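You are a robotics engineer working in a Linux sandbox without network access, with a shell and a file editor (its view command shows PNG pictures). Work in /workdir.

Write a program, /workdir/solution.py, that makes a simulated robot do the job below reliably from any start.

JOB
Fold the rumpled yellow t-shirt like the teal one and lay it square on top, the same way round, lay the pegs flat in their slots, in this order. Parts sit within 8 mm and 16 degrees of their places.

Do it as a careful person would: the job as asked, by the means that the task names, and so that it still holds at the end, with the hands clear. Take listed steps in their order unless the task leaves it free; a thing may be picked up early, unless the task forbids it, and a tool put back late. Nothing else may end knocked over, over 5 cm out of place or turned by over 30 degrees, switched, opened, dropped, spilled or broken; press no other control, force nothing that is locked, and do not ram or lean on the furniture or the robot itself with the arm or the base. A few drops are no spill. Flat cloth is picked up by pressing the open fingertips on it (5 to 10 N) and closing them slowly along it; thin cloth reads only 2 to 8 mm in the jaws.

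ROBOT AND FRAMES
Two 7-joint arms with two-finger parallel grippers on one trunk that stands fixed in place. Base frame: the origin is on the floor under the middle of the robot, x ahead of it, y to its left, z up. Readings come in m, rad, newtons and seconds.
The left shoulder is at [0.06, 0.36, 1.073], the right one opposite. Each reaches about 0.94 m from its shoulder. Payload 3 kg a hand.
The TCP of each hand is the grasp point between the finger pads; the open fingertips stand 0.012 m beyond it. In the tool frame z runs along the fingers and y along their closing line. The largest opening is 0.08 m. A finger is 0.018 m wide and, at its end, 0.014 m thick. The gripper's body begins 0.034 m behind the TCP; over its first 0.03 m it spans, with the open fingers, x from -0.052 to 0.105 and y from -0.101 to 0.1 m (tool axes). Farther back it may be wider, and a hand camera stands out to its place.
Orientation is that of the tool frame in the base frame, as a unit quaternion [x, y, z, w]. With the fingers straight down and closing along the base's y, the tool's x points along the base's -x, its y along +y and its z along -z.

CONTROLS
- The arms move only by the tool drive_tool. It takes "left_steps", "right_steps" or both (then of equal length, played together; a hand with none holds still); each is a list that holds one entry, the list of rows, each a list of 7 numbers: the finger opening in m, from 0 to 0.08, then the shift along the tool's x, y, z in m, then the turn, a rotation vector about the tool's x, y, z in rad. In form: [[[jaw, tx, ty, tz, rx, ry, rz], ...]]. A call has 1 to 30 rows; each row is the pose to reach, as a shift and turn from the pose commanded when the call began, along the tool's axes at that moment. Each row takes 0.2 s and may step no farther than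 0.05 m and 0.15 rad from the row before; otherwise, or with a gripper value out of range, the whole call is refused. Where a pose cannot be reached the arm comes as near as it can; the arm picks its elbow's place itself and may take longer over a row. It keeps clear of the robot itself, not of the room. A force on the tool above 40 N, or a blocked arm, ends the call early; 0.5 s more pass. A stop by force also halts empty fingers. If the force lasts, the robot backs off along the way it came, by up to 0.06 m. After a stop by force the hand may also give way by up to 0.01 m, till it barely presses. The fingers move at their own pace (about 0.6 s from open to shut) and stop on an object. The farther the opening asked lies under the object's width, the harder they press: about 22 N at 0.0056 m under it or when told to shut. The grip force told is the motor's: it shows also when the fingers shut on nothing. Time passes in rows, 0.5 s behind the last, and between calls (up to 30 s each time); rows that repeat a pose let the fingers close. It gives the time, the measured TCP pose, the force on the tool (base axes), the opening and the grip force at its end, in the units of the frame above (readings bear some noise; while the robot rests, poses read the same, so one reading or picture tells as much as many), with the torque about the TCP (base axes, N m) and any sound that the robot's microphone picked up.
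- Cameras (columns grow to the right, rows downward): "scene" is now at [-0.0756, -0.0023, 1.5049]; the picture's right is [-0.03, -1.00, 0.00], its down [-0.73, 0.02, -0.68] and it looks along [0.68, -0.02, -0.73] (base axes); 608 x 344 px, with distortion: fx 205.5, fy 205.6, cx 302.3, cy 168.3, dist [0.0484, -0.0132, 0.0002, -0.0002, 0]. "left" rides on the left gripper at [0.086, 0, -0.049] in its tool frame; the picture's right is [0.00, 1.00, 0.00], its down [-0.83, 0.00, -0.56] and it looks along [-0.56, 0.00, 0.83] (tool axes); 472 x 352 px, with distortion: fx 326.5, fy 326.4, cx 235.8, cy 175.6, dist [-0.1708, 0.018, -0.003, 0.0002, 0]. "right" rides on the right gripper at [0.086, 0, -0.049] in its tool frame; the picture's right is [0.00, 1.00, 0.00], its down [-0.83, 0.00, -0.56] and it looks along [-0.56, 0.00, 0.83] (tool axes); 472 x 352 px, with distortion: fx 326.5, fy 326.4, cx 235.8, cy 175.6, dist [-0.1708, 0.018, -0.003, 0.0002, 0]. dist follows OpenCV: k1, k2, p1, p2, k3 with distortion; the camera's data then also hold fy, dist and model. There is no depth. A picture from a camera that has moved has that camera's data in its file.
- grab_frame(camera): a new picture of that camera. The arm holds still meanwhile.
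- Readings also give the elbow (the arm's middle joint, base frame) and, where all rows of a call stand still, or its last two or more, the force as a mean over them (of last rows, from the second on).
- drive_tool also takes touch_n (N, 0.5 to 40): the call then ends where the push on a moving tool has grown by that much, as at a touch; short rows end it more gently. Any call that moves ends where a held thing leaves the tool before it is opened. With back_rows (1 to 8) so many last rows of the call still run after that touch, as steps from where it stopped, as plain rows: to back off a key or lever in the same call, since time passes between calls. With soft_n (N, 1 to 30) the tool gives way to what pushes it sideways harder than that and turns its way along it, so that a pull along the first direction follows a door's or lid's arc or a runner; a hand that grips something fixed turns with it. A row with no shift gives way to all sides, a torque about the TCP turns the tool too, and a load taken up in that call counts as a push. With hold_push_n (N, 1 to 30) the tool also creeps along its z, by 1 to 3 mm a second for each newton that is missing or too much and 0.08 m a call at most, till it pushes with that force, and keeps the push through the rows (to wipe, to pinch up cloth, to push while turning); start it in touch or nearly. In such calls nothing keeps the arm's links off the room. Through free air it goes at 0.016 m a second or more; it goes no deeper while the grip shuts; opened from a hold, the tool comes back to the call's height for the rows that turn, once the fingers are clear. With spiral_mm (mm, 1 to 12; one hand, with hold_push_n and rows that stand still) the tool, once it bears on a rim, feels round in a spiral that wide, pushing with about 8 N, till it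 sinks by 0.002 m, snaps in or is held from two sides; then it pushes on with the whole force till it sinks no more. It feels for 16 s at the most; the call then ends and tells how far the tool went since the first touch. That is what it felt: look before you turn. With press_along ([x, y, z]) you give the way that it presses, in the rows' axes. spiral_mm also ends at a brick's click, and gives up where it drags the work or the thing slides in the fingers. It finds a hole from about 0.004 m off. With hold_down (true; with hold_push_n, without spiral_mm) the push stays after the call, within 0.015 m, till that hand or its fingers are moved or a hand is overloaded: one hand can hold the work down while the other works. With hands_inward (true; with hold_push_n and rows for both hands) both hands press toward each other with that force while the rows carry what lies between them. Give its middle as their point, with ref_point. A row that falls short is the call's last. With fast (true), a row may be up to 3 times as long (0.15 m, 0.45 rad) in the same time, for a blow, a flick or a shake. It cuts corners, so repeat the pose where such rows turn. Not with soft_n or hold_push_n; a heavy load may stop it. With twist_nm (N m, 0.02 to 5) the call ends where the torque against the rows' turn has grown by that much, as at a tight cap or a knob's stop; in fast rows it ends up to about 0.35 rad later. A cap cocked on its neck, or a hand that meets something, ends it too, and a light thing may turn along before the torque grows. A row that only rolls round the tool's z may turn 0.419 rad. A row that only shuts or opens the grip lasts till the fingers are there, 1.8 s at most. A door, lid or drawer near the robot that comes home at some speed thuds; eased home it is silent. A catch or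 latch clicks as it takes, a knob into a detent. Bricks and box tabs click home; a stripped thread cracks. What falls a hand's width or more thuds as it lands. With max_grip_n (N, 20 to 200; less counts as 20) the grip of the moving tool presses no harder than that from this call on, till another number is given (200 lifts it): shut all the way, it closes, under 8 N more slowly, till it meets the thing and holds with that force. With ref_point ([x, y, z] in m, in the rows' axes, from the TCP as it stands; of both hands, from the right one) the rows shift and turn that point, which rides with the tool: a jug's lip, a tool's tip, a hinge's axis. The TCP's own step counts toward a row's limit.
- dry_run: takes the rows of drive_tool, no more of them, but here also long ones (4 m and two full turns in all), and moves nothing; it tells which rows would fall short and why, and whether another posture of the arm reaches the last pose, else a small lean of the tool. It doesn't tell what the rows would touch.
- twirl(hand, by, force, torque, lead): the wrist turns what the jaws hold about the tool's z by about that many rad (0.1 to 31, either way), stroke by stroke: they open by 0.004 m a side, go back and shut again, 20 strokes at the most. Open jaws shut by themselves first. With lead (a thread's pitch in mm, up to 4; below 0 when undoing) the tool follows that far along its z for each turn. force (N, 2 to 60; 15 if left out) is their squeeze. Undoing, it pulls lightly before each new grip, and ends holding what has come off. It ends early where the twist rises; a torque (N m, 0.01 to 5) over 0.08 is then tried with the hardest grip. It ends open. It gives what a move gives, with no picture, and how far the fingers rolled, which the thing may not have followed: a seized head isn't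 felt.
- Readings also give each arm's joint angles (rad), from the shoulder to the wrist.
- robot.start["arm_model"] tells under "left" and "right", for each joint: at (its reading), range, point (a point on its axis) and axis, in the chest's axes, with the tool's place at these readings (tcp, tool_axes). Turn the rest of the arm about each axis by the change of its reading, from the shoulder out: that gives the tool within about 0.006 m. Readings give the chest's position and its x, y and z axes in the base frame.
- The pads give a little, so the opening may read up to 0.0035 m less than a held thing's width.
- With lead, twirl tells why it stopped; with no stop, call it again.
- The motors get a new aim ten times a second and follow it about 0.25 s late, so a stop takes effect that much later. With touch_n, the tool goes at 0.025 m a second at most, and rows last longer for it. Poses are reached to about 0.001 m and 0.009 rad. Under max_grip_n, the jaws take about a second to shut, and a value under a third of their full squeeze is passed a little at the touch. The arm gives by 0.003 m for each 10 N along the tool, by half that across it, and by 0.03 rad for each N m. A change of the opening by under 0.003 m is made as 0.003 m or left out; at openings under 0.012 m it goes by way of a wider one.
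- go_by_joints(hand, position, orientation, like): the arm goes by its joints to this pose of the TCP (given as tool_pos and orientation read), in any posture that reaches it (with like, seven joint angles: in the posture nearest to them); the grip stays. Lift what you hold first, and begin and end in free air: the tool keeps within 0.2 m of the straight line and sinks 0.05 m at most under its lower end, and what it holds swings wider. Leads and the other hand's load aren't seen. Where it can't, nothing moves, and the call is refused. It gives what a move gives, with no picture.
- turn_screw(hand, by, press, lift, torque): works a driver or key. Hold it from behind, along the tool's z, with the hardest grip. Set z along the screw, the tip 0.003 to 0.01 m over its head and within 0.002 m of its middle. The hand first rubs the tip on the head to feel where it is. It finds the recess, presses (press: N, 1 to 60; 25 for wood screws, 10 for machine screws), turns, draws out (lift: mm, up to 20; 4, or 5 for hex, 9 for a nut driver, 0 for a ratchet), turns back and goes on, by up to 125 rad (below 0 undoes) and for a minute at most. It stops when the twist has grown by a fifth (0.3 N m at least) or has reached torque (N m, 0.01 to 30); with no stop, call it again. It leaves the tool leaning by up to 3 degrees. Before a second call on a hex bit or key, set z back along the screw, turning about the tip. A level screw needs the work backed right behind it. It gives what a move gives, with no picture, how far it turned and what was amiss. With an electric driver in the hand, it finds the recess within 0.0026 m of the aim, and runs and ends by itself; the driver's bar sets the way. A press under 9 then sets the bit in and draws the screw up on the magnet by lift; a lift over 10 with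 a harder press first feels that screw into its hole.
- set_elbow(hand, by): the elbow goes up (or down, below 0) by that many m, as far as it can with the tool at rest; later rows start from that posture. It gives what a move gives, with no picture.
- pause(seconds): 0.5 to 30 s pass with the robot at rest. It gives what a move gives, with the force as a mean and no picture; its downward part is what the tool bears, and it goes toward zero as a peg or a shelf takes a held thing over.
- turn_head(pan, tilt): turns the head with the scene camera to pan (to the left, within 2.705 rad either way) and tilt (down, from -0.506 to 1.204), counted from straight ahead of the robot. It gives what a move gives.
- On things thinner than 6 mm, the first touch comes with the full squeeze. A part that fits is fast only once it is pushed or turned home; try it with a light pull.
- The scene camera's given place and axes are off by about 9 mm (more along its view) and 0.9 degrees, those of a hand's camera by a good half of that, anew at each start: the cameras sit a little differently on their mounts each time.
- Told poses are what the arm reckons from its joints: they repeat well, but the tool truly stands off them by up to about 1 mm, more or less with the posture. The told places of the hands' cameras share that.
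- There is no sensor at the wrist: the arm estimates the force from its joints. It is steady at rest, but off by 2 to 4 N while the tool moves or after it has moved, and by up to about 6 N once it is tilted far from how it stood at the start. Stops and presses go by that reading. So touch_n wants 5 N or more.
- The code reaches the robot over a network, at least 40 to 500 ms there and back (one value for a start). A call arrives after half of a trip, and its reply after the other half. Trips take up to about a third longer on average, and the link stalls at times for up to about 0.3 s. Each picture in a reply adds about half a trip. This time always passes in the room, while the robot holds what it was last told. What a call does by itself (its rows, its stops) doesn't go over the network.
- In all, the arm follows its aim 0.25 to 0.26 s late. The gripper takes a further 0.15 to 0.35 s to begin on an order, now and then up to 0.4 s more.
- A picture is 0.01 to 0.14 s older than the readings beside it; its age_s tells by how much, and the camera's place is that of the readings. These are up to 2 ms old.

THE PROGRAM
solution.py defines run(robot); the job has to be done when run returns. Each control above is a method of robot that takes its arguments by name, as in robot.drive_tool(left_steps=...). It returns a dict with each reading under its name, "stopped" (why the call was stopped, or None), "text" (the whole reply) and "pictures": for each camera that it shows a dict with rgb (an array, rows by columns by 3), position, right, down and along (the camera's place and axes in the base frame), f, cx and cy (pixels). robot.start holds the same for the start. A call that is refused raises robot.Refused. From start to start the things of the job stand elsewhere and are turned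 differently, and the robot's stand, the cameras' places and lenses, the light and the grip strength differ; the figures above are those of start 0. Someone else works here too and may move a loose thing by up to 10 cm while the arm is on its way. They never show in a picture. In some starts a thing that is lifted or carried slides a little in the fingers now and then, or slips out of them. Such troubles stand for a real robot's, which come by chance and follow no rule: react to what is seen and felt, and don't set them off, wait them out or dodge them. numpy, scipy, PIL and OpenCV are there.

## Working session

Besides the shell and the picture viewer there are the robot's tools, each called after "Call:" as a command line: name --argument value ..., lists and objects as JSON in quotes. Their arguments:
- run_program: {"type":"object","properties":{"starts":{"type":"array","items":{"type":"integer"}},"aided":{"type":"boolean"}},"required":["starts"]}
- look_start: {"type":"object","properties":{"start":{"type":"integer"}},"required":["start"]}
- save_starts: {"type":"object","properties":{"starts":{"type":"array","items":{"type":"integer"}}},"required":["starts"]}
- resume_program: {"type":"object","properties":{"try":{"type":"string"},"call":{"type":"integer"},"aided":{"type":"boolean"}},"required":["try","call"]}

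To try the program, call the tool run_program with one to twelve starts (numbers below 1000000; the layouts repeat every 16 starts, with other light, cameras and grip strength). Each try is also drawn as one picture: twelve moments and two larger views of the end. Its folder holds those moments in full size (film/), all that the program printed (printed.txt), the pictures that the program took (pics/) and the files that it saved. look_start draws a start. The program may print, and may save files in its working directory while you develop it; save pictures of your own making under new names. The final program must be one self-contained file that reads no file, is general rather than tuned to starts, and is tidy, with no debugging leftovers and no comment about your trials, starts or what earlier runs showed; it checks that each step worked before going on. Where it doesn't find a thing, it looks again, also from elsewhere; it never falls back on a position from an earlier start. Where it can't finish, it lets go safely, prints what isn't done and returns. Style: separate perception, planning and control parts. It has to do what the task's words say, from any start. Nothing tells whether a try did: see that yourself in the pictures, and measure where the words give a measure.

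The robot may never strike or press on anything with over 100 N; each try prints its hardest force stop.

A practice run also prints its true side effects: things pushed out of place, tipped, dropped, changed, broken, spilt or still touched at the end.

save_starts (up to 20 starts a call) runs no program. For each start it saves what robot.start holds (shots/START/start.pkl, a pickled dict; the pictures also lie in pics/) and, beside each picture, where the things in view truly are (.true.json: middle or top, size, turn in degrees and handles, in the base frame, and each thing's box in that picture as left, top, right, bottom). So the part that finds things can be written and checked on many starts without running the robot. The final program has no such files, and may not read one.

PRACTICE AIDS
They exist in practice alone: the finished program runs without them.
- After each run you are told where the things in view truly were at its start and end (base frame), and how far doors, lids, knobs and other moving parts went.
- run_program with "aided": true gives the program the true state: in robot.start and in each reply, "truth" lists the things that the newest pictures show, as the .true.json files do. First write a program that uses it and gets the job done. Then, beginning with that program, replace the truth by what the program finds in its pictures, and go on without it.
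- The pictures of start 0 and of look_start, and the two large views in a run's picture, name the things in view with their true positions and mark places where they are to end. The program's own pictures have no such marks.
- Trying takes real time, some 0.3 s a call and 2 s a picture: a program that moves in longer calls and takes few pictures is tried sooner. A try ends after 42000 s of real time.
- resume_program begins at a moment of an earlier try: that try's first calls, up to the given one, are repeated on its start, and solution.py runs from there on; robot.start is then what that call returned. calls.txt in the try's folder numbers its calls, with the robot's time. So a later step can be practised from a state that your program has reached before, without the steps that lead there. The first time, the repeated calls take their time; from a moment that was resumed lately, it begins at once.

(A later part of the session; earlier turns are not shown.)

```bash
cd /workdir; cat src/1_head.py src/2_perception.py
```

```text
"""Fold the yellow t-shirt onto the teal one, then lay the pegs in their slots.

The shirt is spread by its sleeves, folded in half, taken up along the line of
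one side fold and laid on the pile so that both sides fold under. That needs
both hands, so the pile's board is slid within their reach and back again.

Lengths are in metres and angles in degrees, in the base frame.
"""
from collections import namedtuple
from contextlib import suppress
from itertools import product

import cv2
import numpy as np
from scipy.integrate import cumulative_trapezoid
from scipy.ndimage import binary_fill_holes, map_coordinates
from scipy.optimize import least_squares
from scipy.spatial.transform import Rotation

# The robot.
HANDS = ("left", "right")
SHOULDER = {"left": np.array([0.06, 0.36, 1.073]), "right": np.array([0.06, -0.36, 1.073])}
WRIST_BACK, WRIST_ASIDE, ARM_REACH = 0.207, 0.088, 0.70
CAMERA_PLACE, CAMERA_AXIS = np.array([0.086, 0.0, -0.049]), np.array([-0.56, 0.0, 0.83])
TIP_LENGTH, FINGER_WIDTH, FINGER_THICKNESS, WIDE = 0.012, 0.018, 0.014, 0.08
EMPTY, BOTH_HALVES = 0.0008, 0.0045

# The table, and the heights and sizes (length, width) of the things on it.
TABLE_Z, TABLE_EDGE_X = 0.74, 0.55
CLOTH_Z, BOARD_Z, PILE_Z = 0.745, 0.746, 0.788
MAT_Z, SLOT_Z, HOLDER_Z = 0.746, 0.754, 0.761
SHIRT_SIZE, COLLAR_WIDTH = (0.425, 0.32), 0.11
BOARD_SIZE = (0.28, 0.23)
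HOLDER_SIZE, SLOT_SIZE = (0.094, 0.176), (0.077, 0.0235)
SLOTS, SLOT_PITCH = 5, 0.034
PEG_LENGTH, PEG_HEIGHT = 0.074, 0.016


class Trouble(Exception):
    """A step did not work."""


def unit(angle):
    return np.array([np.cos(np.radians(angle)), np.sin(np.radians(angle))])


def heading(vector):
    return np.degrees(np.arctan2(vector[1], vector[0]))


def wrap(angle, period=360):
    return (angle + period / 2) % period - period / 2


def distance(a, b):
    return np.linalg.norm(np.asarray(a) - b, axis=-1)


class Spot(namedtuple("Spot", "xy yaw")):
    """A place on the table with a direction ahead."""

    def axes(self):
        return np.array([unit(self.yaw), unit(self.yaw + 90)])

    def at(self, ahead, left=0.0):
        return self.xy + np.array([ahead, left]) @ self.axes()

    def local(self, xy):
        return (xy - self.xy) @ self.axes().T
# ---------------------------------------------------------------- perception

class View:
    """A picture with its camera; mount corrects the camera's told place and axes."""

    def __init__(self, picture, mount=np.zeros(6)):
        axes = Rotation.from_matrix([picture[k] for k in ("right", "down", "along")]).as_matrix()
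        self.rgb = picture["rgb"]
        self.place = np.array(picture["position"]) + mount[:3] @ axes
        self.axes = Rotation.from_rotvec(mount[3:]).as_matrix() @ axes
        self.lens = np.array([[picture["f"], 0, picture["cx"]],
                              [0, picture.get("fy", picture["f"]), picture["cy"]], [0, 0, 1.0]])
        self.dist = np.array(picture.get("dist", np.zeros(5)), float)

    def pixels(self, xy, z):
        """Where points show in the picture; far outside of it for those out of view."""
        seen = (np.insert(xy, 2, z, axis=-1) - self.place) @ self.axes.T
        x, y = np.moveaxis(seen[..., :2] / np.maximum(seen[..., 2:], 1e-3), -1, 0)
        k1, k2, p1, p2, k3 = self.dist
        r2 = x * x + y * y
        gain = 1 + r2 * (k1 + r2 * (k2 + r2 * k3))
        bent = np.stack([x * gain + 2 * p1 * x * y + p2 * (r2 + 2 * x * x),
                         y * gain + 2 * p2 * x * y + p1 * (r2 + 2 * y * y)], -1)
        return np.where(r2[..., None] < 1.6, bent * self.lens.diagonal()[:2] + self.lens[:2, 2], -99)

    def points(self, pixels, z):
        """Where the rays through these pixels come down to the height z."""
        flat = cv2.undistortPoints(np.reshape(pixels, (-1, 1, 2)), self.lens, self.dist)[:, 0]
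        rays = np.insert(flat, 2, 1, axis=1) @ self.axes
        return self.place[:2] + rays[:, :2] * (z - self.place[2]) / rays[:, 2:]


class Chart:
    """A view redrawn to scale on the level plane at height z; rows run along x."""

    def __init__(self, view, z, middle, radius, grain=0.001):
        self.grain, self.corner = grain, np.asarray(middle, float) - radius
        steps = np.arange(int(2 * radius / grain)) * grain
        self.xy = self.corner + np.stack(np.meshgrid(steps, steps, indexing="ij"), -1)
        pixels = view.pixels(self.xy, z).astype(np.float32)
        self.seen = np.all((pixels > 1) & (pixels < np.array(view.rgb.shape[1::-1]) - 2), -1)
        self.rgb = cv2.remap(view.rgb.astype(np.float32), pixels, None, cv2.INTER_LINEAR)
        red, green, blue = cv2.split(np.log(cv2.GaussianBlur(self.rgb, (0, 0), 1.0) + 6))
        self.redness, self.yellowness, self.green, self.blue = red - green, green - blue, green, blue

    def yellow(self):
        tinted = (self.yellowness > 0.33) & (self.redness > -0.03)
        return self.seen & tinted & (self.yellowness - self.redness > 0.24)

    def red(self):
        return self.seen & (self.redness > 0.55) & (self.redness - self.yellowness > 0.4)

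    def teal(self, limit):
        return self.seen & (self.redness < limit)

    def sample(self, layer, xy):
        cells = np.moveaxis((xy - self.corner) / self.grain, -1, 0)
        return map_coordinates(layer.astype(np.float32), cells, order=1)

    def disc(self, size):
        return cv2.getStructuringElement(cv2.MORPH_ELLIPSE, (int(size / self.grain) | 1,) * 2)

    def blobs(self, mask, least_area, thinnest):
        """The patches of a mask with their holes filled, the largest first."""
        mask = cv2.morphologyEx(binary_fill_holes(mask).astype(np.uint8), cv2.MORPH_OPEN,
                                self.disc(thinnest))
        _, labels, stats, _ = cv2.connectedComponentsWithStats(mask)
        areas = stats[1:, cv2.CC_STAT_AREA] * self.grain ** 2
        return [labels == k + 1 for k in np.argsort(-areas) if areas[k] >= least_area]

    def outline(self, blob):
        rings, _ = cv2.findContours(blob.astype(np.uint8), cv2.RETR_EXTERNAL, cv2.CHAIN_APPROX_NONE)
        return self.corner + max(rings, key=len)[:, 0, ::-1] * self.grain

    def tips(self, blob, radius, most):
        """The outline's corners, with the direction into the blob at each.

        At a corner the blob fills no more than the share most of a disc.
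        """
        disc = self.disc(2 * radius).astype(np.float32)
        line = self.outline(blob)
        filled = self.sample(cv2.filter2D(blob.astype(np.float32), -1, disc / disc.sum()), line)
        cells, tips = self.xy[blob], []
        for k in np.argsort(filled)[:np.sum(filled < most)]:
            around = line[k] + radius * np.array([unit(a) for a in range(0, 360, 45)])
            in_view = self.sample(self.seen, around).min() > 0.5
            if in_view and all(distance(line[k], tip.xy) > 1.5 * radius for tip in tips):
                inside = cells[distance(cells, line[k]) < 1.5 * radius].mean(0)
                tips.append(Spot(line[k], heading(inside - line[k])))
        return tips


def box_around(points, near_yaw=0.0):
    """The spot and size of the smallest rectangle round the points, turned nearest to near_yaw."""
    middle, _, turn = cv2.minAreaRect(points.astype(np.float32))
    spot = Spot(np.array(middle, float), near_yaw + wrap(turn - near_yaw, 90))
    return spot, np.ptp(spot.local(points), axis=0)


def rim(size, left=0.0):
    """Points along a rectangle's sides and the outward direction at each."""
    points, normals = [], []
    for normal in np.array([[1, 0], [-1, 0], [0, 1], [0, -1]]):
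        along = np.abs(normal[::-1])
        half = along @ size / 2 - 0.002
        for t in np.linspace(-half, half, int(half / 0.001)):
            points.append(normal * np.array(size) / 2 + t * along + [0, left])
            normals.append(normal)
    return np.array(points), np.array(normals, float)


def fit_edges(chart, layer, usable, points, normals, guess, reach, contrast):
    """Shift and turn a model's edges to where the layer falls off along their normals.

    Returns the spot and the share of the usable edges that show there.
    """
    usable, layer = usable.astype(np.float32), layer.astype(np.float32)
    lever = np.abs(points).max()

    def shown(spot, across):
        ends = [spot.xy + (points + side * across * normals) @ spot.axes() for side in (-1, 1)]
        weight = chart.sample(usable, ends[0]) * chart.sample(usable, ends[1])
        fall = chart.sample(layer, ends[0]) - chart.sample(layer, ends[1])
        return weight @ np.tanh(np.maximum(fall, 0) / contrast) / max(weight.sum(), len(points) / 8)

    best, step = guess, reach / 3
    while step > chart.grain / 8:
        moves = np.arange(-3, 4) * step if best is guess else np.arange(-1, 2) * step
        spots = [Spot(best.xy + [dx, dy], best.yaw + np.degrees(turn / lever))
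                 for dx in moves for dy in moves for turn in moves]
        best = max(spots, key=lambda spot: shown(spot, max(step, 1.5 * chart.grain)))
        step *= 0.7
    return best, shown(best, 2 * chart.grain)


def match_cork(charts, reach):
    """For each chart after the first: patches of cork in the first, and their places in it."""
    first, size, margin = charts[0], 10, int(reach / charts[0].grain)
    greys = [chart.rgb.mean(2) for chart in charts]
    greys = [grey - cv2.GaussianBlur(grey, (0, 0), 5) for grey in greys]
    grainy = cv2.blur(np.abs(greys[0]), (7, 7))
    cork = first.seen & (grainy > 0.4 * np.percentile(grainy[first.seen], 95))
    cork &= cv2.dilate((first.red() | first.teal(-0.05)).astype(np.uint8), first.disc(0.004)) == 0
    cells = range(size + margin, len(cork) - size - margin, 12)
    spots = [(i, j) for i in cells for j in cells
             if cork[i - size:i + size + 1, j - size:j + size + 1].mean() > 0.9]
    matches = []
    for grey in greys[1:]:
        pairs = []
        for i, j in spots:
            patch, area = (image[i - r:i + r + 1, j - r:j + r + 1]
                           for image, r in ((greys[0], size), (grey, size + margin)))
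            score = cv2.matchTemplate(area, patch, cv2.TM_CCOEFF_NORMED)
            a, b = np.unravel_index(score.argmax(), score.shape)
            if score[a, b] > 0.7 and 0 < min(a, b) and max(a, b) < 2 * margin:
                peak = [k + (s[2] - s[0]) / (4 * s[1] - 2 * s[0] - 2 * s[2] + 1e-9)
                        for k, s in ((a, score[a - 1:a + 2, b]), (b, score[a, b - 1:b + 2]))]
                pairs.append([first.xy[i, j], first.xy[i, j] + (np.array(peak) - margin) * first.grain])
        matches.append(np.reshape(pairs, (-1, 2, 2)))
    return matches


def find_mount(pictures, mat_xy):
    """The correction of a hand camera that makes its pictures of the cork mat agree, or None.

    Each picture also gets a small correction of its own, for the error of the arm.
    """
    spread = np.repeat([[0.003, 0.0055]] + [[0.0004, 0.0006]] * len(pictures), 3, axis=1)

    def corrected(values):
        mount, *own = values.reshape(spread.shape) * spread
        return [View(picture, mount + extra) for picture, extra in zip(pictures, own)]

    def misfit(values):
        views = corrected(values)
        gaps = [views[0].points(a, MAT_Z) - views[k].points(b, MAT_Z) for k, a, b in pairs]
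        return np.r_[np.arcsinh(np.concatenate(gaps).ravel() / 0.0004), values]

    values = np.zeros(spread.size)
    for reach in (0.025, 0.004):
        told = corrected(values)
        matches = match_cork([Chart(view, MAT_Z, mat_xy, 0.21) for view in told], reach)
        pairs = [(k, told[0].pixels(m[:, 0], MAT_Z), told[k].pixels(m[:, 1], MAT_Z))
                 for k, m in enumerate(matches, 1) if len(m) >= 10]
        if len(pairs) < 2:
            return None
        values = least_squares(misfit, values, max_nfev=15).x
    return values[:6] * spread[0] if np.median(np.abs(misfit(values))) < 1 else None


def yellow_blob(view, z=CLOTH_Z, middle=(0.76, -0.05), radius=0.38):
    """The chart of a view and the shirt in it, or None for the shirt."""
    chart = Chart(view, z, middle, radius)
    closed = cv2.morphologyEx(chart.yellow().astype(np.uint8), cv2.MORPH_CLOSE, chart.disc(0.003))
    blobs = chart.blobs(closed, 0.0005, 0.003)
    return chart, blobs[0] if blobs else None


def find_sleeves(view):
    """The corners of cloth that stick out farthest to the left and to the right."""
    chart, blob = yellow_blob(view)
    tips = [] if blob is None else sorted(chart.tips(blob, 0.015, 0.41), key=lambda tip: tip.xy[1])
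    if len(tips) < 2 or distance(tips[0].xy, tips[-1].xy) < 0.17:
        return None
    return {"left": tips[-1], "right": tips[0]}


def corner_is_there(view, tip):
    """Whether a close view still shows this corner of cloth."""
    chart, blob = yellow_blob(view, middle=tip.xy, radius=0.06)
    return blob is not None and any(distance(other.xy, tip.xy) < 0.028
                                    for other in chart.tips(blob, 0.012, 0.42))


def straight_edge(line, across, span):
    """The outline's outermost edge in the direction across, within span along it.

    Returns a spot on it that faces outwards, and how far the edge strays from straight.
    """
    frame = Spot(np.zeros(2), across)
    out, along = frame.local(line).T
    marks = [t for t in np.arange(*sorted(span), 0.005) if np.any(np.abs(along - t) < 0.003)]
    if len(marks) < 8:
        return frame, np.inf
    edge = np.array([out[np.abs(along - t) < 0.003].max() for t in marks])
    slope, offset = np.polyfit(marks, edge, 1)
    stray = np.percentile(np.abs(edge - np.polyval([slope, offset], marks)), 90)
    middle = np.mean(span)
    return Spot(frame.at(offset + slope * middle, middle), across - np.degrees(np.arctan(slope))), stray


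def print_middle(chart, blob):
    """The middle of the blue part of the print on the shirt's front, or None."""
    hull = cv2.convexHull(cv2.findNonZero(blob.astype(np.uint8)))
    within = cv2.fillConvexPoly(np.zeros(blob.shape, np.uint8), hull, 1) > 0
    blue = chart.blobs(within & (chart.yellowness < -0.1), 0.0004, 0.005)
    return chart.xy[blue[0]].mean(0) if blue else None


def find_hem(view):
    """The middle of the hem, facing the collar, if the shirt lies open and face up."""
    chart, blob = yellow_blob(view)
    if blob is None or print_middle(chart, blob) is None:
        return None
    line = chart.outline(blob)
    near = line[:, 0].min()
    sides = [straight_edge(line, 90, (-near - 0.04, -near - 0.18)),
             straight_edge(line, -90, (near + 0.04, near + 0.18))]
    (left, _), (right, _) = sides
    hem, stray = straight_edge(line, 180, (-left.xy[1] + 0.03, -right.xy[1] - 0.03))
    width = distance(left.xy, right.xy)
    square = all(abs(wrap(side.yaw - hem.yaw + 90, 180)) < 8 and off < 0.008 for side, off in sides)
    if not square or stray > 0.008 or abs(width - SHIRT_SIZE[1]) > 0.025:
        return None
    hem = Spot(hem.xy, wrap(hem.yaw + 180))
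    return Spot(hem.at(0, hem.local((left.xy + right.xy) / 2)[1]), hem.yaw)


HalfFold = namedtuple("HalfFold", "edge length")


def find_half_fold(view):
    """The shirt folded in half with its collar to the right, or None.

    edge is the point of the fold in line with the neck, facing the collar, and
    length runs from there to the collar's points.
    """
    chart, blob = yellow_blob(view)
    front = None if blob is None else print_middle(chart, blob)
    if front is None:
        return None
    fold, stray = straight_edge(chart.outline(blob), 90, (-front[0] - 0.11, -front[0] + 0.09))
    fold = Spot(fold.xy, fold.yaw - 180)
    tips = np.reshape([fold.local(tip.xy) for tip in chart.tips(blob, 0.012, 0.42)], (-1, 2))
    middle = fold.local(front)[1]
    collar = [min(tips, key=lambda tip: distance(tip, [0.225, middle + side * COLLAR_WIDTH / 2]),
                  default=np.zeros(2)) for side in (-1, 1)]
    length, neck = np.mean(collar, axis=0)
    if stray > 0.008 or abs(distance(*collar) - COLLAR_WIDTH) > 0.035 or not 0.2 < length < 0.255:
        return None
    return HalfFold(Spot(fold.at(0, (neck + middle) / 2), fold.yaw), length)


def find_board(view, guess):
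    """The board under the pile, whichever shirt lies on top; guess is a spot near it."""
    chart = Chart(view, BOARD_Z, guess.xy, 0.33, 0.0015)
    cloth = chart.teal(-0.25) | chart.yellow()
    guesses = [guess]
    for blob in chart.blobs(cloth, 0.02, 0.01):
        top, _ = box_around(chart.xy[blob])
        lift = (PILE_Z - BOARD_Z) / (view.place[2] - BOARD_Z)
        guesses.append(Spot(top.xy + (view.place[:2] - top.xy) * lift, top.yaw))
    covered = cv2.dilate((cloth | chart.red()).astype(np.uint8), chart.disc(0.003)) > 0
    fits = [fit_edges(chart, chart.blue, chart.seen & ~covered, *rim(np.multiply(BOARD_SIZE, scale)),
                      spot, 0.024, 0.15) for spot in guesses for scale in (0.97, 1.0, 1.03)]
    board, shown = max(fits, key=lambda fit: fit[1])
    return board if shown > 0.6 else None


Garment = namedtuple("Garment", "spot outline")


def folded_shirt(line):
    """A folded shirt from its outline, facing one of its two ends."""
    box, size = box_around(line)
    if size[0] < size[1]:
        box = Spot(box.xy, box.yaw + 90)
    along = box.xy @ unit(box.yaw)
    left, _ = straight_edge(line, box.yaw + 90, (-along - 0.07, -along + 0.07))
    right, _ = straight_edge(line, box.yaw - 90, (along - 0.07, along + 0.07))
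    axis = Spot((left.xy + right.xy) / 2, (left.yaw + right.yaw) / 2)
    ahead = axis.local(line)[:, 0]
    return Garment(Spot(axis.at((ahead.max() + ahead.min()) / 2), axis.yaw), line)


def turned_round(shirt):
    return shirt._replace(spot=Spot(shirt.spot.xy, wrap(shirt.spot.yaw + 180)))


def find_teal(view, middle):
    """The teal shirt, facing the end that its neck is cut out of."""
    chart = Chart(view, PILE_Z - 0.01, middle, 0.25)
    blobs = chart.blobs(chart.teal(-0.15), 0.025, 0.004)
    if not blobs:
        return None
    shirt = folded_shirt(chart.outline(blobs[0]))
    ahead, aside = shirt.spot.local(shirt.outline).T
    ends = ahead[np.abs(aside) < 0.02]
    return turned_round(shirt) if ends.size and ends.max() > -ends.min() else shirt


def find_folded_yellow(view, middle):
    """The yellow shirt on the pile, if its front shows, facing the end away from its print."""
    chart, blob = yellow_blob(view, PILE_Z + 0.015, middle, 0.25)
    front = None if blob is None else print_middle(chart, blob)
    if front is None:
        return None
    shirt = folded_shirt(chart.outline(blob))
    return turned_round(shirt) if shirt.spot.local(front)[0] > 0 else shirt


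def lies_square(top, under):
    """Whether a folded shirt faces the same way as the one under it, with their edges together."""
    edges = [np.percentile(under.spot.local(shirt.outline), [2, 98], axis=0) for shirt in (top, under)]
    return np.abs(edges[0] - edges[1]).max() < 0.03 and abs(wrap(top.spot.yaw - under.spot.yaw)) < 16


def find_holder(view, guess=None):
    """The peg holder, facing along its slots; guess is where it was seen last."""
    reach = 0.003
    if guess is None:
        chart = Chart(view, HOLDER_Z, (0.78, 0.28), 0.3)
        for blob in chart.blobs(cv2.blur(chart.teal(0.0).astype(np.float32), (5, 5)) > 0.5, 0.008, 0.004):
            spot, size = box_around(chart.xy[blob])
            if size[0] > size[1]:
                spot, size = Spot(spot.xy, wrap(spot.yaw + 90, 180)), size[::-1]
            if np.abs(size - HOLDER_SIZE).max() < 0.025:
                guess, reach = spot, 0.009
    if guess is None:
        return None
    chart = Chart(view, HOLDER_Z, guess.xy, 0.11, 0.0004)
    rims = [rim(SLOT_SIZE, left) for left in slot_offsets()]
    points, normals = (np.concatenate(part) for part in zip(*rims))
    pegs = cv2.dilate(chart.red().astype(np.uint8), chart.disc(0.002)) > 0
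    holder, shown = fit_edges(chart, chart.green, chart.seen & ~pegs, points, -normals,
                              guess, reach, 0.5)
    within = chart.seen & ~pegs & np.all(2 * np.abs(holder.local(chart.xy)) < HOLDER_SIZE, axis=-1)
    return holder if shown > 0.12 and chart.teal(0.08)[within].sum() > 0.35 * within.sum() else None


def slot_offsets():
    return (np.arange(SLOTS) - (SLOTS - 1) / 2) * SLOT_PITCH


Peg = namedtuple("Peg", "spot size floor")


def find_pegs(view, middle, radius, holder):
    """The red patches in view, each with the height of what it lies on; pegs that touch make one."""
    chart = Chart(view, MAT_Z + PEG_HEIGHT / 2, middle, radius, max(0.0004, radius / 400))
    joined = cv2.morphologyEx(chart.red().astype(np.uint8), cv2.MORPH_CLOSE, chart.disc(0.003))
    grainy = np.abs(chart.blue - cv2.GaussianBlur(chart.blue, (0, 0), 0.003 / chart.grain))
    pegs = []
    for blob in chart.blobs(joined, 0.0003, 0.0015):
        axis = np.linalg.eigh(np.cov(chart.xy[blob].T))[1][:, 1]
        frame = Spot(chart.xy[blob].mean(0), wrap(heading(axis), 180))
        near, far = (cv2.dilate(blob.astype(np.uint8), chart.disc(d)) > 0 for d in (0.012, 0.03))
        floor = MAT_Z if np.median(grainy[far & ~near]) > 0.025 else TABLE_Z
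        if np.all(2 * np.abs(holder.local(frame.xy)) < HOLDER_SIZE):
            floor = SLOT_Z
        pixels = view.pixels(chart.outline(blob), MAT_Z + PEG_HEIGHT / 2)
        foot, top = (frame.local(view.points(pixels, floor + z)) for z in (0, PEG_HEIGHT))
        low, high = np.maximum(foot.min(0), top.min(0)), np.minimum(foot.max(0), top.max(0))
        pegs.append(Peg(Spot(frame.at(*(low + high) / 2), frame.yaw), high - low, floor))
    return pegs


def is_single(peg):
    return abs(peg.size[0] - PEG_LENGTH) < 0.012 and peg.size[1] < 0.03


def find_held_peg(view, grasp, foot_z):
    """Where the middle of the peg in the jaws is, told by the end nearer to the camera."""
    chart = Chart(view, foot_z, grasp.at(-0.03), 0.035, 0.00025)
    ahead, left = np.moveaxis(grasp.local(chart.xy), -1, 0)
    window = (np.abs(left) < 0.014) & (ahead < -0.012)
    blobs = chart.blobs(chart.red() & window, 0.00002, 0.001)
    held = sum(blob for blob in blobs if ahead[blob].max() > -0.016)
    if not np.any(held):
        return None
    end = np.percentile(ahead[held > 0], 0.5)
    sides = np.percentile(left[(held > 0) & (ahead < end + 0.004)], [1, 99])
    return grasp.at(end + PEG_LENGTH / 2 - 0.001, sides.mean())


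def spring_height(views, holder, slot):
    """How high the bright spring of the peg in a slot is above that of one lying flat, from two views."""
    z, dots, slants = SLOT_Z + PEG_HEIGHT, [], []
    for view in views:
        chart, seen = Chart(view, z, slot.xy, 0.014, 0.0004), find_holder(view, holder)
        if seen is None or chart.red().mean() < 0.1:
            return np.inf
        white = cv2.GaussianBlur(chart.rgb.min(2), (0, 0), 0.001 / chart.grain)
        by_peg = cv2.dilate(chart.red().astype(np.uint8), chart.disc(0.006)) > 0
        peak = np.unravel_index((white * by_peg * (chart.redness > -0.03)).argmax(), white.shape)
        dot = chart.xy[(white > 0.75 * white[peak]) & (distance(chart.xy, chart.xy[peak]) < 0.005)].mean(0)
        dots.append(dot - seen.at(*holder.local(slot.xy)))
        slants.append((dot - view.place[:2]) / (view.place[2] - z))
    apart = slants[0] - slants[1]
    return (dots[0] - dots[1]) @ apart / (apart @ apart)


def slot_spots(holder):
    """The slots from left to right."""
    return [Spot(holder.at(0, left), holder.yaw) for left in slot_offsets()[::-1]]


Survey = namedtuple("Survey", "holder empty seated loose")


def survey_pegs(view):
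    """The holder, the numbers of its empty slots, the pegs in slots by number and the others, or None."""
    holder = find_holder(view)
    if holder is None:
        return None
    empty, seated, loose = set(range(SLOTS)), {}, []
    for peg in find_pegs(view, holder.at(-0.1), 0.3, holder):
        gaps = np.abs([slot.local(peg.spot.xy) for slot in slot_spots(holder)])
        if peg.floor == SLOT_Z:
            empty -= set(np.flatnonzero(np.all(gaps < [PEG_LENGTH, peg.size[1] / 2 + 0.011], axis=1)))
        within = np.flatnonzero(np.all(gaps < [0.012, 0.006], axis=1))
        if within.size and is_single(peg) and abs(wrap(peg.spot.yaw - holder.yaw, 180)) < 14:
            seated[within[0]] = peg
        else:
            loose.append(peg)
    if not loose and len(seated) < SLOTS:
        return None
    return Survey(holder, sorted(empty), seated, sorted(loose, key=lambda peg: (-peg.floor, -peg.spot.xy[1])))
```

```bash
cd /workdir; cat src/3_planning.py src/4_control.py
```

```text
# ------------------------------------------------------------------ planning

SIDES = {"left": 1, "right": -1}

# Spreading: how far inside its tip each sleeve is pinched.
SLEEVE_BITE = {"left": 0.016, "right": 0.023}
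# Halving: the pinches' distance from the hem and from each other, and the x at which the shirt is laid.
FOLD_LINE, FOLD_SPAN, HALF_X = 0.207, 0.28, 0.668
# Holding the halved shirt: the pinches' distance from the neck's line, the difference in that
# between them, the first one's distance from the fold, and their distance from each other.
HOLD_LINE, HOLD_SKEW, HOLD_MARGIN, HOLD_SPAN = 0.094, 0.010, 0.018, 0.146
# Piling: the hands' leans, and how far the left one, which is rolled, goes lower and aside.
LEFT_LEAN, RIGHT_LEAN, LEFT_DROP, LEFT_SLACK = 12, 4, 0.012, 0.008
# Piling: the allowance for the cloth's drift, and how far left of the pile's middle the hands let go.
PILE_AHEAD, PILE_LEFT, PILE_TURN, PILE_END = 0.005, -0.012, -2, 0.080
# The board: where both hands reach it, how much of a sideways move is steered, and the lever that turns it.
WORK_SPOT, STEERED_SHARE, TURNING_LEVER = Spot(np.array([0.695, -0.215]), -6.0), 0.5, 0.015
# The pegs: the fingertips' height over their floor, and the length of a nudge.
PEG_GRIP, NUDGE = 0.008, 0.035
# The pegs: the opening round one on the mat and on the holder, and the least opening with one in the jaws.
PEG_OPENING, SLOT_OPENING, PEG_HELD = 0.032, 0.025, 0.008


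class Pose(namedtuple("Pose", "place axes")):
    """A hand's grasp point and its axes."""

    def shifted(self, x, y, z):
        return Pose(self.place + [x, y, z], self.axes)

    def raised(self, height):
        return self.shifted(0, 0, height)

    def withdrawn(self, length):
        return Pose(self.place - length * self.axes[:, 2], self.axes)

    def leant(self, towards, angle, pivot):
        """Turned about a level axis through the pivot, so that the fingers point more towards a yaw."""
        turn = Rotation.from_rotvec(np.append(unit(towards - 90), 0) * angle, degrees=True).as_matrix()
        return Pose(pivot + turn @ (self.place - pivot), turn @ self.axes)


def pose_at(xy, z, yaw=0.0, lean=0.0, roll=0.0):
    """A hand that points down, with its camera on the side away from yaw.

    Its fingers lean ahead, towards yaw, and roll to the right of that.
    """
    turn = Rotation.from_euler("ZXY", [yaw, -roll, 180 - lean], degrees=True)
    return Pose(np.array([*xy, z]), turn.as_matrix())


def tips_at(xy, z, yaw, lean):
    """A hand whose fingertips come down to the height z."""
    lower_edge = FINGER_WIDTH / 2 * abs(np.sin(np.radians(lean)))
    return pose_at(xy, z + lower_edge, yaw, lean).withdrawn(TIP_LENGTH)


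def aimed_at(xy, z, yaw, lean, away):
    """A hand whose camera looks at a point from this far away."""
    target = pose_at(xy, z, yaw, lean)
    return Pose(target.place - target.axes @ (CAMERA_AXIS * away + CAMERA_PLACE), target.axes)


def stretch(hand, pose):
    """How far the arm must reach from its shoulder to its wrist."""
    wrist = pose.withdrawn(WRIST_BACK).place - SHOULDER[hand]
    along = wrist @ pose.axes[:, 2]
    return np.hypot(along, np.sqrt(max(wrist @ wrist - along ** 2, 0)) - WRIST_ASIDE)


def within_reach(hand, pose):
    """The pose, leant away from the shoulder as little as the arm's length allows."""
    outwards = heading(pose.place - SHOULDER[hand])
    leans = np.arange(0, 46, 2)
    options = [pose.leant(outwards, lean, pose.place) for lean in leans]
    return options[np.argmin(np.maximum([stretch(hand, option) for option in options], ARM_REACH) + 0.0004 * leans)]


def both_hands(line, z, span, left, right, drop=0.0):
    """Both hands on a line that points from the right hand to the left one.

    left and right give each hand's yaw from that line, its lean and its roll;
    the left hand is lower by drop.
    """
    return {hand: within_reach(hand, pose_at(line.at(SIDES[hand] * span / 2), z - lower, line.yaw + yaw, *tilt))
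            for hand, (yaw, *tilt), lower in (("left", left, drop), ("right", right, 0))}


def rows_between(start, goal, step, turn=0.13):
    """The number of rows that a move needs."""
    angle = Rotation.from_matrix(start.axes.T @ goal.axes).magnitude()
    return int(max(distance(start.place, goal.place) / step, angle / turn, 0.01) - 0.001) + 1


def between(start, goal, share):
    turn = Rotation.from_matrix(start.axes.T @ goal.axes).as_rotvec() * share
    return Pose(start.place + (goal.place - start.place) * share,
                start.axes @ Rotation.from_rotvec(turn).as_matrix())


def in_small_steps(start, path, step):
    """A path of poses for one or both hands, filled in so that each step fits in one row."""
    rows = []
    for goal in path:
        count = max(rows_between(start[hand], goal[hand], step) for hand in goal)
        rows += [{hand: between(start[hand], goal[hand], k / count) for hand in goal}
                 for k in range(1, count + 1)]
        start = goal
    return rows


REST = {"left": pose_at((0.68, 0.27), 1.02, 0, -15), "right": pose_at((0.62, -0.45), 1.08, 0, -15)}
MAT_VIEWS = [REST["left"], pose_at((0.66, 0.20), 1.10, 0, -10), pose_at((0.70, 0.32), 1.10, 0, -10)]
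HEAP_VIEWS = [pose_at((0.63, -0.04), 1.04, -15, -10), pose_at((0.60, 0.02), 1.12, -20, -10)]
OPEN_VIEWS = [pose_at((0.54, -0.02), 1.12, 0, -10), pose_at((0.58, -0.05), 1.14, 0, -12)]
HALF_VIEWS = [pose_at((0.60, 0.05), 1.08, 0, -15), pose_at((0.62, 0.01), 1.04, 0, -18)]
PILE_VIEWS = [pose_at((0.56, -0.12), 1.10, -8, -12), pose_at((0.56, -0.08), 1.14, -15, -8)]


def board_views(board):
    y = max(board.xy[1], -0.45)
    return [pose_at((0.62, y), 1.08, 0, -15), pose_at((0.64, y + 0.05), 1.14, 0, -15),
            pose_at((0.66, y - 0.05), 1.12, 0, -12)]


def calibration_views(mat_xy):
    return [aimed_at(mat_xy, MAT_Z, 0, -15, 0.36), aimed_at(mat_xy, MAT_Z, -45, 10, 0.15),
            aimed_at(mat_xy, MAT_Z, 45, 10, 0.15), aimed_at(mat_xy - [0, 0.12], MAT_Z, 45, 10, 0.36)]


def sleeve_grips(sleeves):
    grips = {}
    for hand, tip in sleeves.items():
        xy = tip.at(SLEEVE_BITE[hand])
        grips[hand] = within_reach(hand, tips_at(xy, TABLE_Z, heading(xy - SHOULDER[hand][:2]), 18))
    return grips


def spreading_path(grips):
    """Lift the shirt clear by its sleeves, open it and draw it face up over the table's edge."""
    path = [{hand: grip.shifted(-0.04, 0.03 * SIDES[hand], 0.095) for hand, grip in grips.items()}]
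    for x, z, span, toe, lean in [(0.58, 1.15, 0.36, 25, 15), (0.48, 1.12, 0.43, 25, 10),
                                  (0.50, 0.98, 0.43, 25, 10), (0.66, 0.86, 0.43, 15, 10),
                                  (0.87, 0.80, 0.42, 5, 25)]:
        line = Spot(np.array([x, -0.06]), 90)
        path.append(both_hands(line, z, span, (-90 - toe, lean), (-90 + toe, lean)))
    return path


def halving_grips(hem, nearer=0.0):
    """A pinch near each side of the shirt, half way up."""
    return both_hands(Spot(hem.at(FOLD_LINE - nearer), hem.yaw + 90), TABLE_Z + 0.015, FOLD_SPAN, (0, 0), (0, 0))


def halving_paths(hem):
    """Lift the shirt so that it hangs in half and give it a quarter turn; then lay it front up."""
    def stage(xy, z, yaw, left, right):
        return both_hands(Spot(np.array(xy), yaw), z, FOLD_SPAN - 0.003, (0, *left), (0, *right))

    lift = [stage(hem.at(FOLD_LINE - 0.02), 0.90, hem.yaw + 90, (0, 0), (0, 0)),
            stage((0.70, -0.05), 1.08, 90, (0, 0), (0, 0)),
            stage((0.675, -0.05), 1.08, 45, (0, 0), (10, 0)),
            stage((HALF_X, -0.07), 1.04, 0, (10, 15), (18, 15))]
    lay = [stage((HALF_X, -0.075), 0.96, 0, (10, 20), (15, 20)),
           stage((HALF_X, 0.04), 0.84, 0, (10, 15), (15, 25)),
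           stage((HALF_X, 0.15), 0.775, 0, (10, 10), (15, 25))]
    return lift, lay


def holding_grips(fold, lift=0.0):
    """Two pinches through both halves, along the line of the far side fold."""
    line = Spot(fold.edge.at(HOLD_MARGIN + HOLD_SPAN / 2, HOLD_LINE),
                fold.edge.yaw + 180 - np.degrees(HOLD_SKEW / HOLD_SPAN))
    return both_hands(line, TABLE_Z + 0.019 + lift, HOLD_SPAN, (180, 8), (0, 8))


def piling_paths(fold, pile):
    """Carry the hanging shirt over the pile; then lower it, first to the right and back again.

    Going right lays the free side face down along the pile's left edge, and
    coming back turns the front over it, while the held side folds under.
    """
    def stage(xy, z, yaw, roll, drop=0.0):
        return both_hands(Spot(np.array(xy), yaw), z, HOLD_SPAN, (180, LEFT_LEAN, roll), (0, RIGHT_LEAN), drop)

    def over(left, height, roll, turn=0, flat=0.0):
        ahead, hanging_skew = HOLD_MARGIN + HOLD_SPAN / 2 - fold.length / 2, HOLD_SKEW * (1 - flat)
        turn += np.degrees((LEFT_SLACK * roll / 50 + HOLD_SKEW * flat) / HOLD_SPAN)
        return stage(pile.at(ahead, left + LEFT_SLACK / 2), PILE_Z + height - hanging_skew / 2,
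                     pile.yaw + 180 - turn, roll, LEFT_DROP - hanging_skew)

    pile = Spot(pile.at(PILE_AHEAD, PILE_LEFT), pile.yaw + PILE_TURN)
    carry = [holding_grips(fold._replace(edge=Spot(fold.edge.at(0, -0.03), fold.edge.yaw)), 0.16),
             stage((0.72, 0.05), 1.13, 100, 0), stage((0.71, -0.01), 1.17, 135, 25),
             over(0.15, 0.372, 50, 25)]
    out = [over(0.0875, 0.287, 55, 8), over(0.0275, 0.227, 50), over(-0.1325, 0.177, 45),
           over(-0.0925, 0.182, 45)]
    back = [over(-0.0325, 0.162, 45, flat=0.2), over(0.0275, 0.117, 45, flat=0.5),
            over(PILE_END - 0.011, 0.067, 40, flat=0.9), over(PILE_END, 0.036, 40, flat=1)]
    return carry, out, back


def board_course(start, goal, side):
    """The spots that the board passes when pushed to its left (side 1) or right, and where to push it.

    It slides sideways only while it turns, so half of that way is steered like a cart's.
    """
    share, shift = np.linspace(0, 1, 21), goal.xy - start.xy
    turn, length = wrap(goal.yaw - start.yaw, 180), np.linalg.norm(shift)
    drift = np.clip(wrap(heading(shift) - 90 * side - start.yaw - turn / 2), -40, 40)
    yaws = start.yaw + turn * share + STEERED_SHARE * drift * np.pi / 2 * np.sin(np.pi * share)
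    way = length * cumulative_trapezoid(unit(yaws + 90 * side).T, share, axis=0, initial=0)
    way += np.outer(share, shift - way[-1])
    lever = np.tan(np.radians(drift)) * (1 - STEERED_SHARE) * BOARD_SIZE[1] / 2
    lever += TURNING_LEVER * np.radians(turn) / length
    return [Spot(start.xy + xy, yaw) for xy, yaw in zip(way, yaws)], np.clip(-lever, -0.06, 0.06)


def next_board_spot(board, goal, side):
    """Where the next push should leave the board: half way, at the goal, or back for a new run."""
    ahead, left = goal.local(board.xy)
    if abs(ahead) > 0.02 + abs(left) / 2:
        return Spot(goal.at(ahead / 2, -0.13 * side), goal.yaw)
    return board_course(board, goal, side)[0][10] if abs(left) > 0.2 else goal


def pushing_paths(start, goal):
    """How the open right hand comes to the board's long edge, and how it pushes it to the goal."""
    def behind(spot, gap=0.0):
        edge = Spot(spot.xy, spot.yaw + 90 * side)
        return tips_at(edge.at(-BOARD_SIZE[1] / 2 - lead - gap, offset), TABLE_Z + 0.001, edge.yaw - 180 * side, lean)

    side, lean, lead = (1, -8, FINGER_WIDTH / 2) if start.local(goal.xy)[1] > 0 else (-1, -28, 0.002)
    course, offset = board_course(start, goal, side)
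    while offset * side < 0.085 and max(stretch("right", behind(spot)) for spot in course) > ARM_REACH + 0.008:
        offset += 0.002 * side
    come = [within_reach("right", behind(course[0], gap).raised(height))
            for gap, height in ((-0.06, 0.16), (0.027 - lead, 0.075), (0.027 - lead, 0.015))]
    return come, [behind(course[0], 0.025 - lead)] + [behind(spot) for spot in course]


def leaving_path(pose):
    """How the right hand draws back from the board's edge and rises above the pile."""
    clear = pose.withdrawn(0.06)
    return [within_reach("right", clear), within_reach("right", clear.raised(0.09))]


def peg_lean(holder):
    """The least lean of the left hand at which it reaches all slots."""
    for lean in (10, 13, 16, 19):
        if all(stretch("left", peg_pose(slot, SLOT_Z, lean)) < ARM_REACH + 0.005 for slot in slot_spots(holder)):
            return lean
    raise Trouble("the peg holder is out of reach")


def peg_pose(spot, floor, lean):
    """The left hand round a peg that lies on this floor."""
    return tips_at(spot.xy, floor + PEG_GRIP, spot.yaw, lean)


def seating_path(slot, held, lean):
    """Dip the peg's near end into the slot, draw it against the near wall and level it.

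    held is where the peg's middle lies, ahead and left of the fingertips.
    """
    def stage(ahead, height, tilt):
        middle = Spot(slot.at(ahead), slot.yaw)
        pose = peg_pose(Spot(middle.at(*-held), slot.yaw), SLOT_Z + height, lean)
        return pose.leant(slot.yaw, tilt, np.append(middle.at(-PEG_LENGTH / 2), SLOT_Z + height))

    return [stage(0.005, 0.01, 8), stage(0.005, 0.002, 8), stage(-0.0011, 0.002, 8), stage(-0.001, 0.0016, 0)]


def things_around(peg, survey):
    """The spots and sizes of the holder and of the other loose pegs."""
    return [(survey.holder, np.array(HOLDER_SIZE))] + [other[:2] for other in survey.loose if other is not peg]


def clearance(xy, things):
    return min(np.max(np.abs(spot.local(xy)) - size / 2) for spot, size in things)


def spare_spot(peg, survey):
    """The place on the mat where this peg has the most room on both sides."""
    things = things_around(peg, survey)
    spots = [Spot(survey.holder.at(ahead, left), survey.holder.yaw)
             for ahead in (-0.12, -0.22) for left in (0, 0.02, -0.02, 0.04, -0.04, 0.06, -0.06)]
    return max(spots, key=lambda spot: min(clearance(spot.at(*corner), things)
                                           for corner in product((-0.025, 0.025), (-0.03, 0, 0.03))))


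def free_grasp(peg, survey):
    """How far from a peg's middle both fingers come down clear of other things, or None."""
    if not is_single(peg):
        return None
    if peg.floor == SLOT_Z:
        return 0.0
    ahead, left = np.concatenate([peg.spot.local(spot.xy + rim(np.maximum(size, 0.008))[0] @ spot.axes())
                                  for spot, size in things_around(peg, survey)]).T
    beside = ahead[np.abs(left) < PEG_OPENING / 2 + FINGER_THICKNESS + 0.001]
    return next((offset for offset in (0.0, 0.008, -0.008, 0.015, -0.015, 0.021, -0.021)
                 if np.all(np.abs(beside - offset) > FINGER_WIDTH / 2 + 0.003)), None)


def nudging_path(survey):
    """Where the shut fingers start and end a push that parts crowded pegs.

    A peg that lies across others on the holder is swept off them to the right.
    On the mat, a peg is pushed out lengthwise: the one, and the way, with the most room.
    """
    def room(choice):
        peg, way, side = choice
        things, (length, width) = things_around(peg, survey), peg.size
        behind = peg.spot.at(-way * (length / 2 + 0.018), side * width / 2)
        ahead = peg.spot.at(way * (length / 2 + NUDGE - 0.01), side * (width / 2 - 0.01))
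        return min(clearance(behind, things) - FINGER_THICKNESS, clearance(ahead, things), ahead[0] - TABLE_EDGE_X)

    peg, lean = survey.loose[0], peg_lean(survey.holder)
    if peg.floor == SLOT_Z:
        middle, floor = Spot(peg.spot.xy, survey.holder.yaw), SLOT_Z + PEG_HEIGHT + 0.003 - PEG_GRIP
        return [peg_pose(Spot(middle.at(0, left), middle.yaw), floor, lean) for left in (0.05, -0.005)]
    peg, way, side = max(product(survey.loose, (1, -1), (1, -1)), key=room)
    ends = [peg.spot.at(way * (t - peg.size[0] / 2), side * peg.size[1] / 2) for t in (-0.018, NUDGE - 0.009)]
    return [peg_pose(Spot(xy, peg.spot.yaw), peg.floor, lean) for xy in ends]
# ------------------------------------------------------------------- control

class Arms:
    """Drives the hands and their cameras; raises Trouble where a move does not arrive."""

    def __init__(self, robot):
        self.robot, self.readings = robot, dict(robot.start)
        self.jaws = dict.fromkeys(HANDS, WIDE)
        self.mounts = dict.fromkeys(HANDS, np.zeros(6))

    def pose(self, hand):
        turn = Rotation.from_quat(self.readings[hand + "_orientation"])
        return Pose(np.array(self.readings[hand + "_tool_pos"]), turn.as_matrix())

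    def opening(self, hand):
        return self.readings[hand + "_opening"]

    def play(self, rows, shares=None, **options):
        """One call; each row has a pose for each hand, and shares scale the openings row by row."""
        steps = {}
        for hand in rows[0]:
            now = self.pose(hand)
            steps[hand + "_steps"] = [[
                [self.jaws[hand] * share, *(now.axes.T @ (row[hand].place - now.place)),
                 *Rotation.from_matrix(now.axes.T @ row[hand].axes).as_rotvec()]
                for row, share in zip(rows, shares or [1] * len(rows))]]
        self.readings.update(self.robot.drive_tool(**steps, **options))

    def follow(self, path, step=0.045, **options):
        """Go through a list of poses by hand."""
        while path:
            rows = in_small_steps({hand: self.pose(hand) for hand in path[0]}, path, step)
            rows, path = rows[:23], rows[23:]
            self.play(rows, **options)
            if self.readings["stopped"]:
                raise Trouble(f"a move was stopped ({self.readings['stopped']})")
            for hand, goal in rows[-1].items():
                if distance(self.pose(hand).place, goal.place) > 0.02:
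                    raise Trouble(f"the {hand} hand did not arrive")

    def move(self, hand, *poses, **options):
        self.follow([{hand: pose} for pose in poses], **options)

    def feel(self, hand, *poses):
        """Go through the poses slowly; tells whether the hand came there without meeting anything."""
        self.play(in_small_steps({hand: self.pose(hand)}, [{hand: pose} for pose in poses], 0.005), touch_n=7)
        return distance(self.pose(hand).place, poses[-1].place) < 0.0025

    def grip(self, **openings):
        self.jaws.update(openings)
        self.play([{hand: self.pose(hand) for hand in openings}])

    def pinch(self, grips, opening, push, least=EMPTY):
        """Press the open fingertips on the cloth and close them along it; returns the hands that missed."""
        self.jaws.update(dict.fromkeys(grips, opening))
        for heights in ([0.06], [0.012, 0.003]):
            self.follow([{hand: grip.raised(height) for hand, grip in grips.items()} for height in heights])
        self.play([{hand: self.pose(hand) for hand in grips}] * 3, [1, 0.5, 0], hold_push_n=push)
        self.jaws.update(dict.fromkeys(grips, 0.0))
        return [hand for hand in grips if self.opening(hand) < least]

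    def carry(self, path, step=0.045):
        """Follow a path with cloth in both hands."""
        self.follow(path, step)
        if min(map(self.opening, HANDS)) < EMPTY:
            raise Trouble("the shirt slipped out of a hand")

    def picture(self, hand, pose=None):
        self.move(hand, *[pose or self.pose(hand)] * 3)
        return self.robot.grab_frame(camera=hand)["pictures"][hand]

    def look(self, hand, pose=None):
        return View(self.picture(hand, pose), self.mounts[hand])

    def search(self, hand, poses, what, find, *hints):
        """Look from one pose after the other until find gives something."""
        for pose in poses:
            found = find(self.look(hand, within_reach(hand, pose)), *hints)
            if found is not None:
                return found
        raise Trouble(f"cannot see {what}")

    def rest(self, hand):
        """Bring an empty hand back from anywhere, with the arm in the posture it began in."""
        goal = REST[hand]
        self.readings.update(self.robot.go_by_joints(
            hand=hand, position=goal.place.tolist(), like=self.robot.start[hand + "_joint angles"],
            orientation=Rotation.from_matrix(goal.axes).as_quat().tolist()))

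    def let_go(self):
        """Lower whatever the hands hold over the table, open them and clear them away."""
        held = {hand: self.pose(hand) for hand in HANDS if self.jaws[hand] == 0}
        if held:
            inward = max(0, TABLE_EDGE_X + 0.1 - np.mean([pose.place[0] for pose in held.values()]))
            down = max(0, min(pose.place[2] for pose in held.values()) - PILE_Z - 0.05)
            with suppress(Trouble):
                self.follow([{hand: within_reach(hand, pose.shifted(inward, 0, z)) for hand, pose in held.items()}
                             for z in (0, -down)], 0.03)
            self.grip(**dict.fromkeys(held, 0.03))
        poses = {hand: self.pose(hand) for hand in HANDS}
        with suppress(Trouble):
            self.follow([{hand: pose.raised(max(0, 0.96 - pose.place[2])) for hand, pose in poses.items()}])
        self.grip(left=WIDE, right=WIDE)
        for hand in sorted(HANDS, key=lambda hand: poses[hand].place[0]):
            with suppress(self.robot.Refused):
                self.rest(hand)
```

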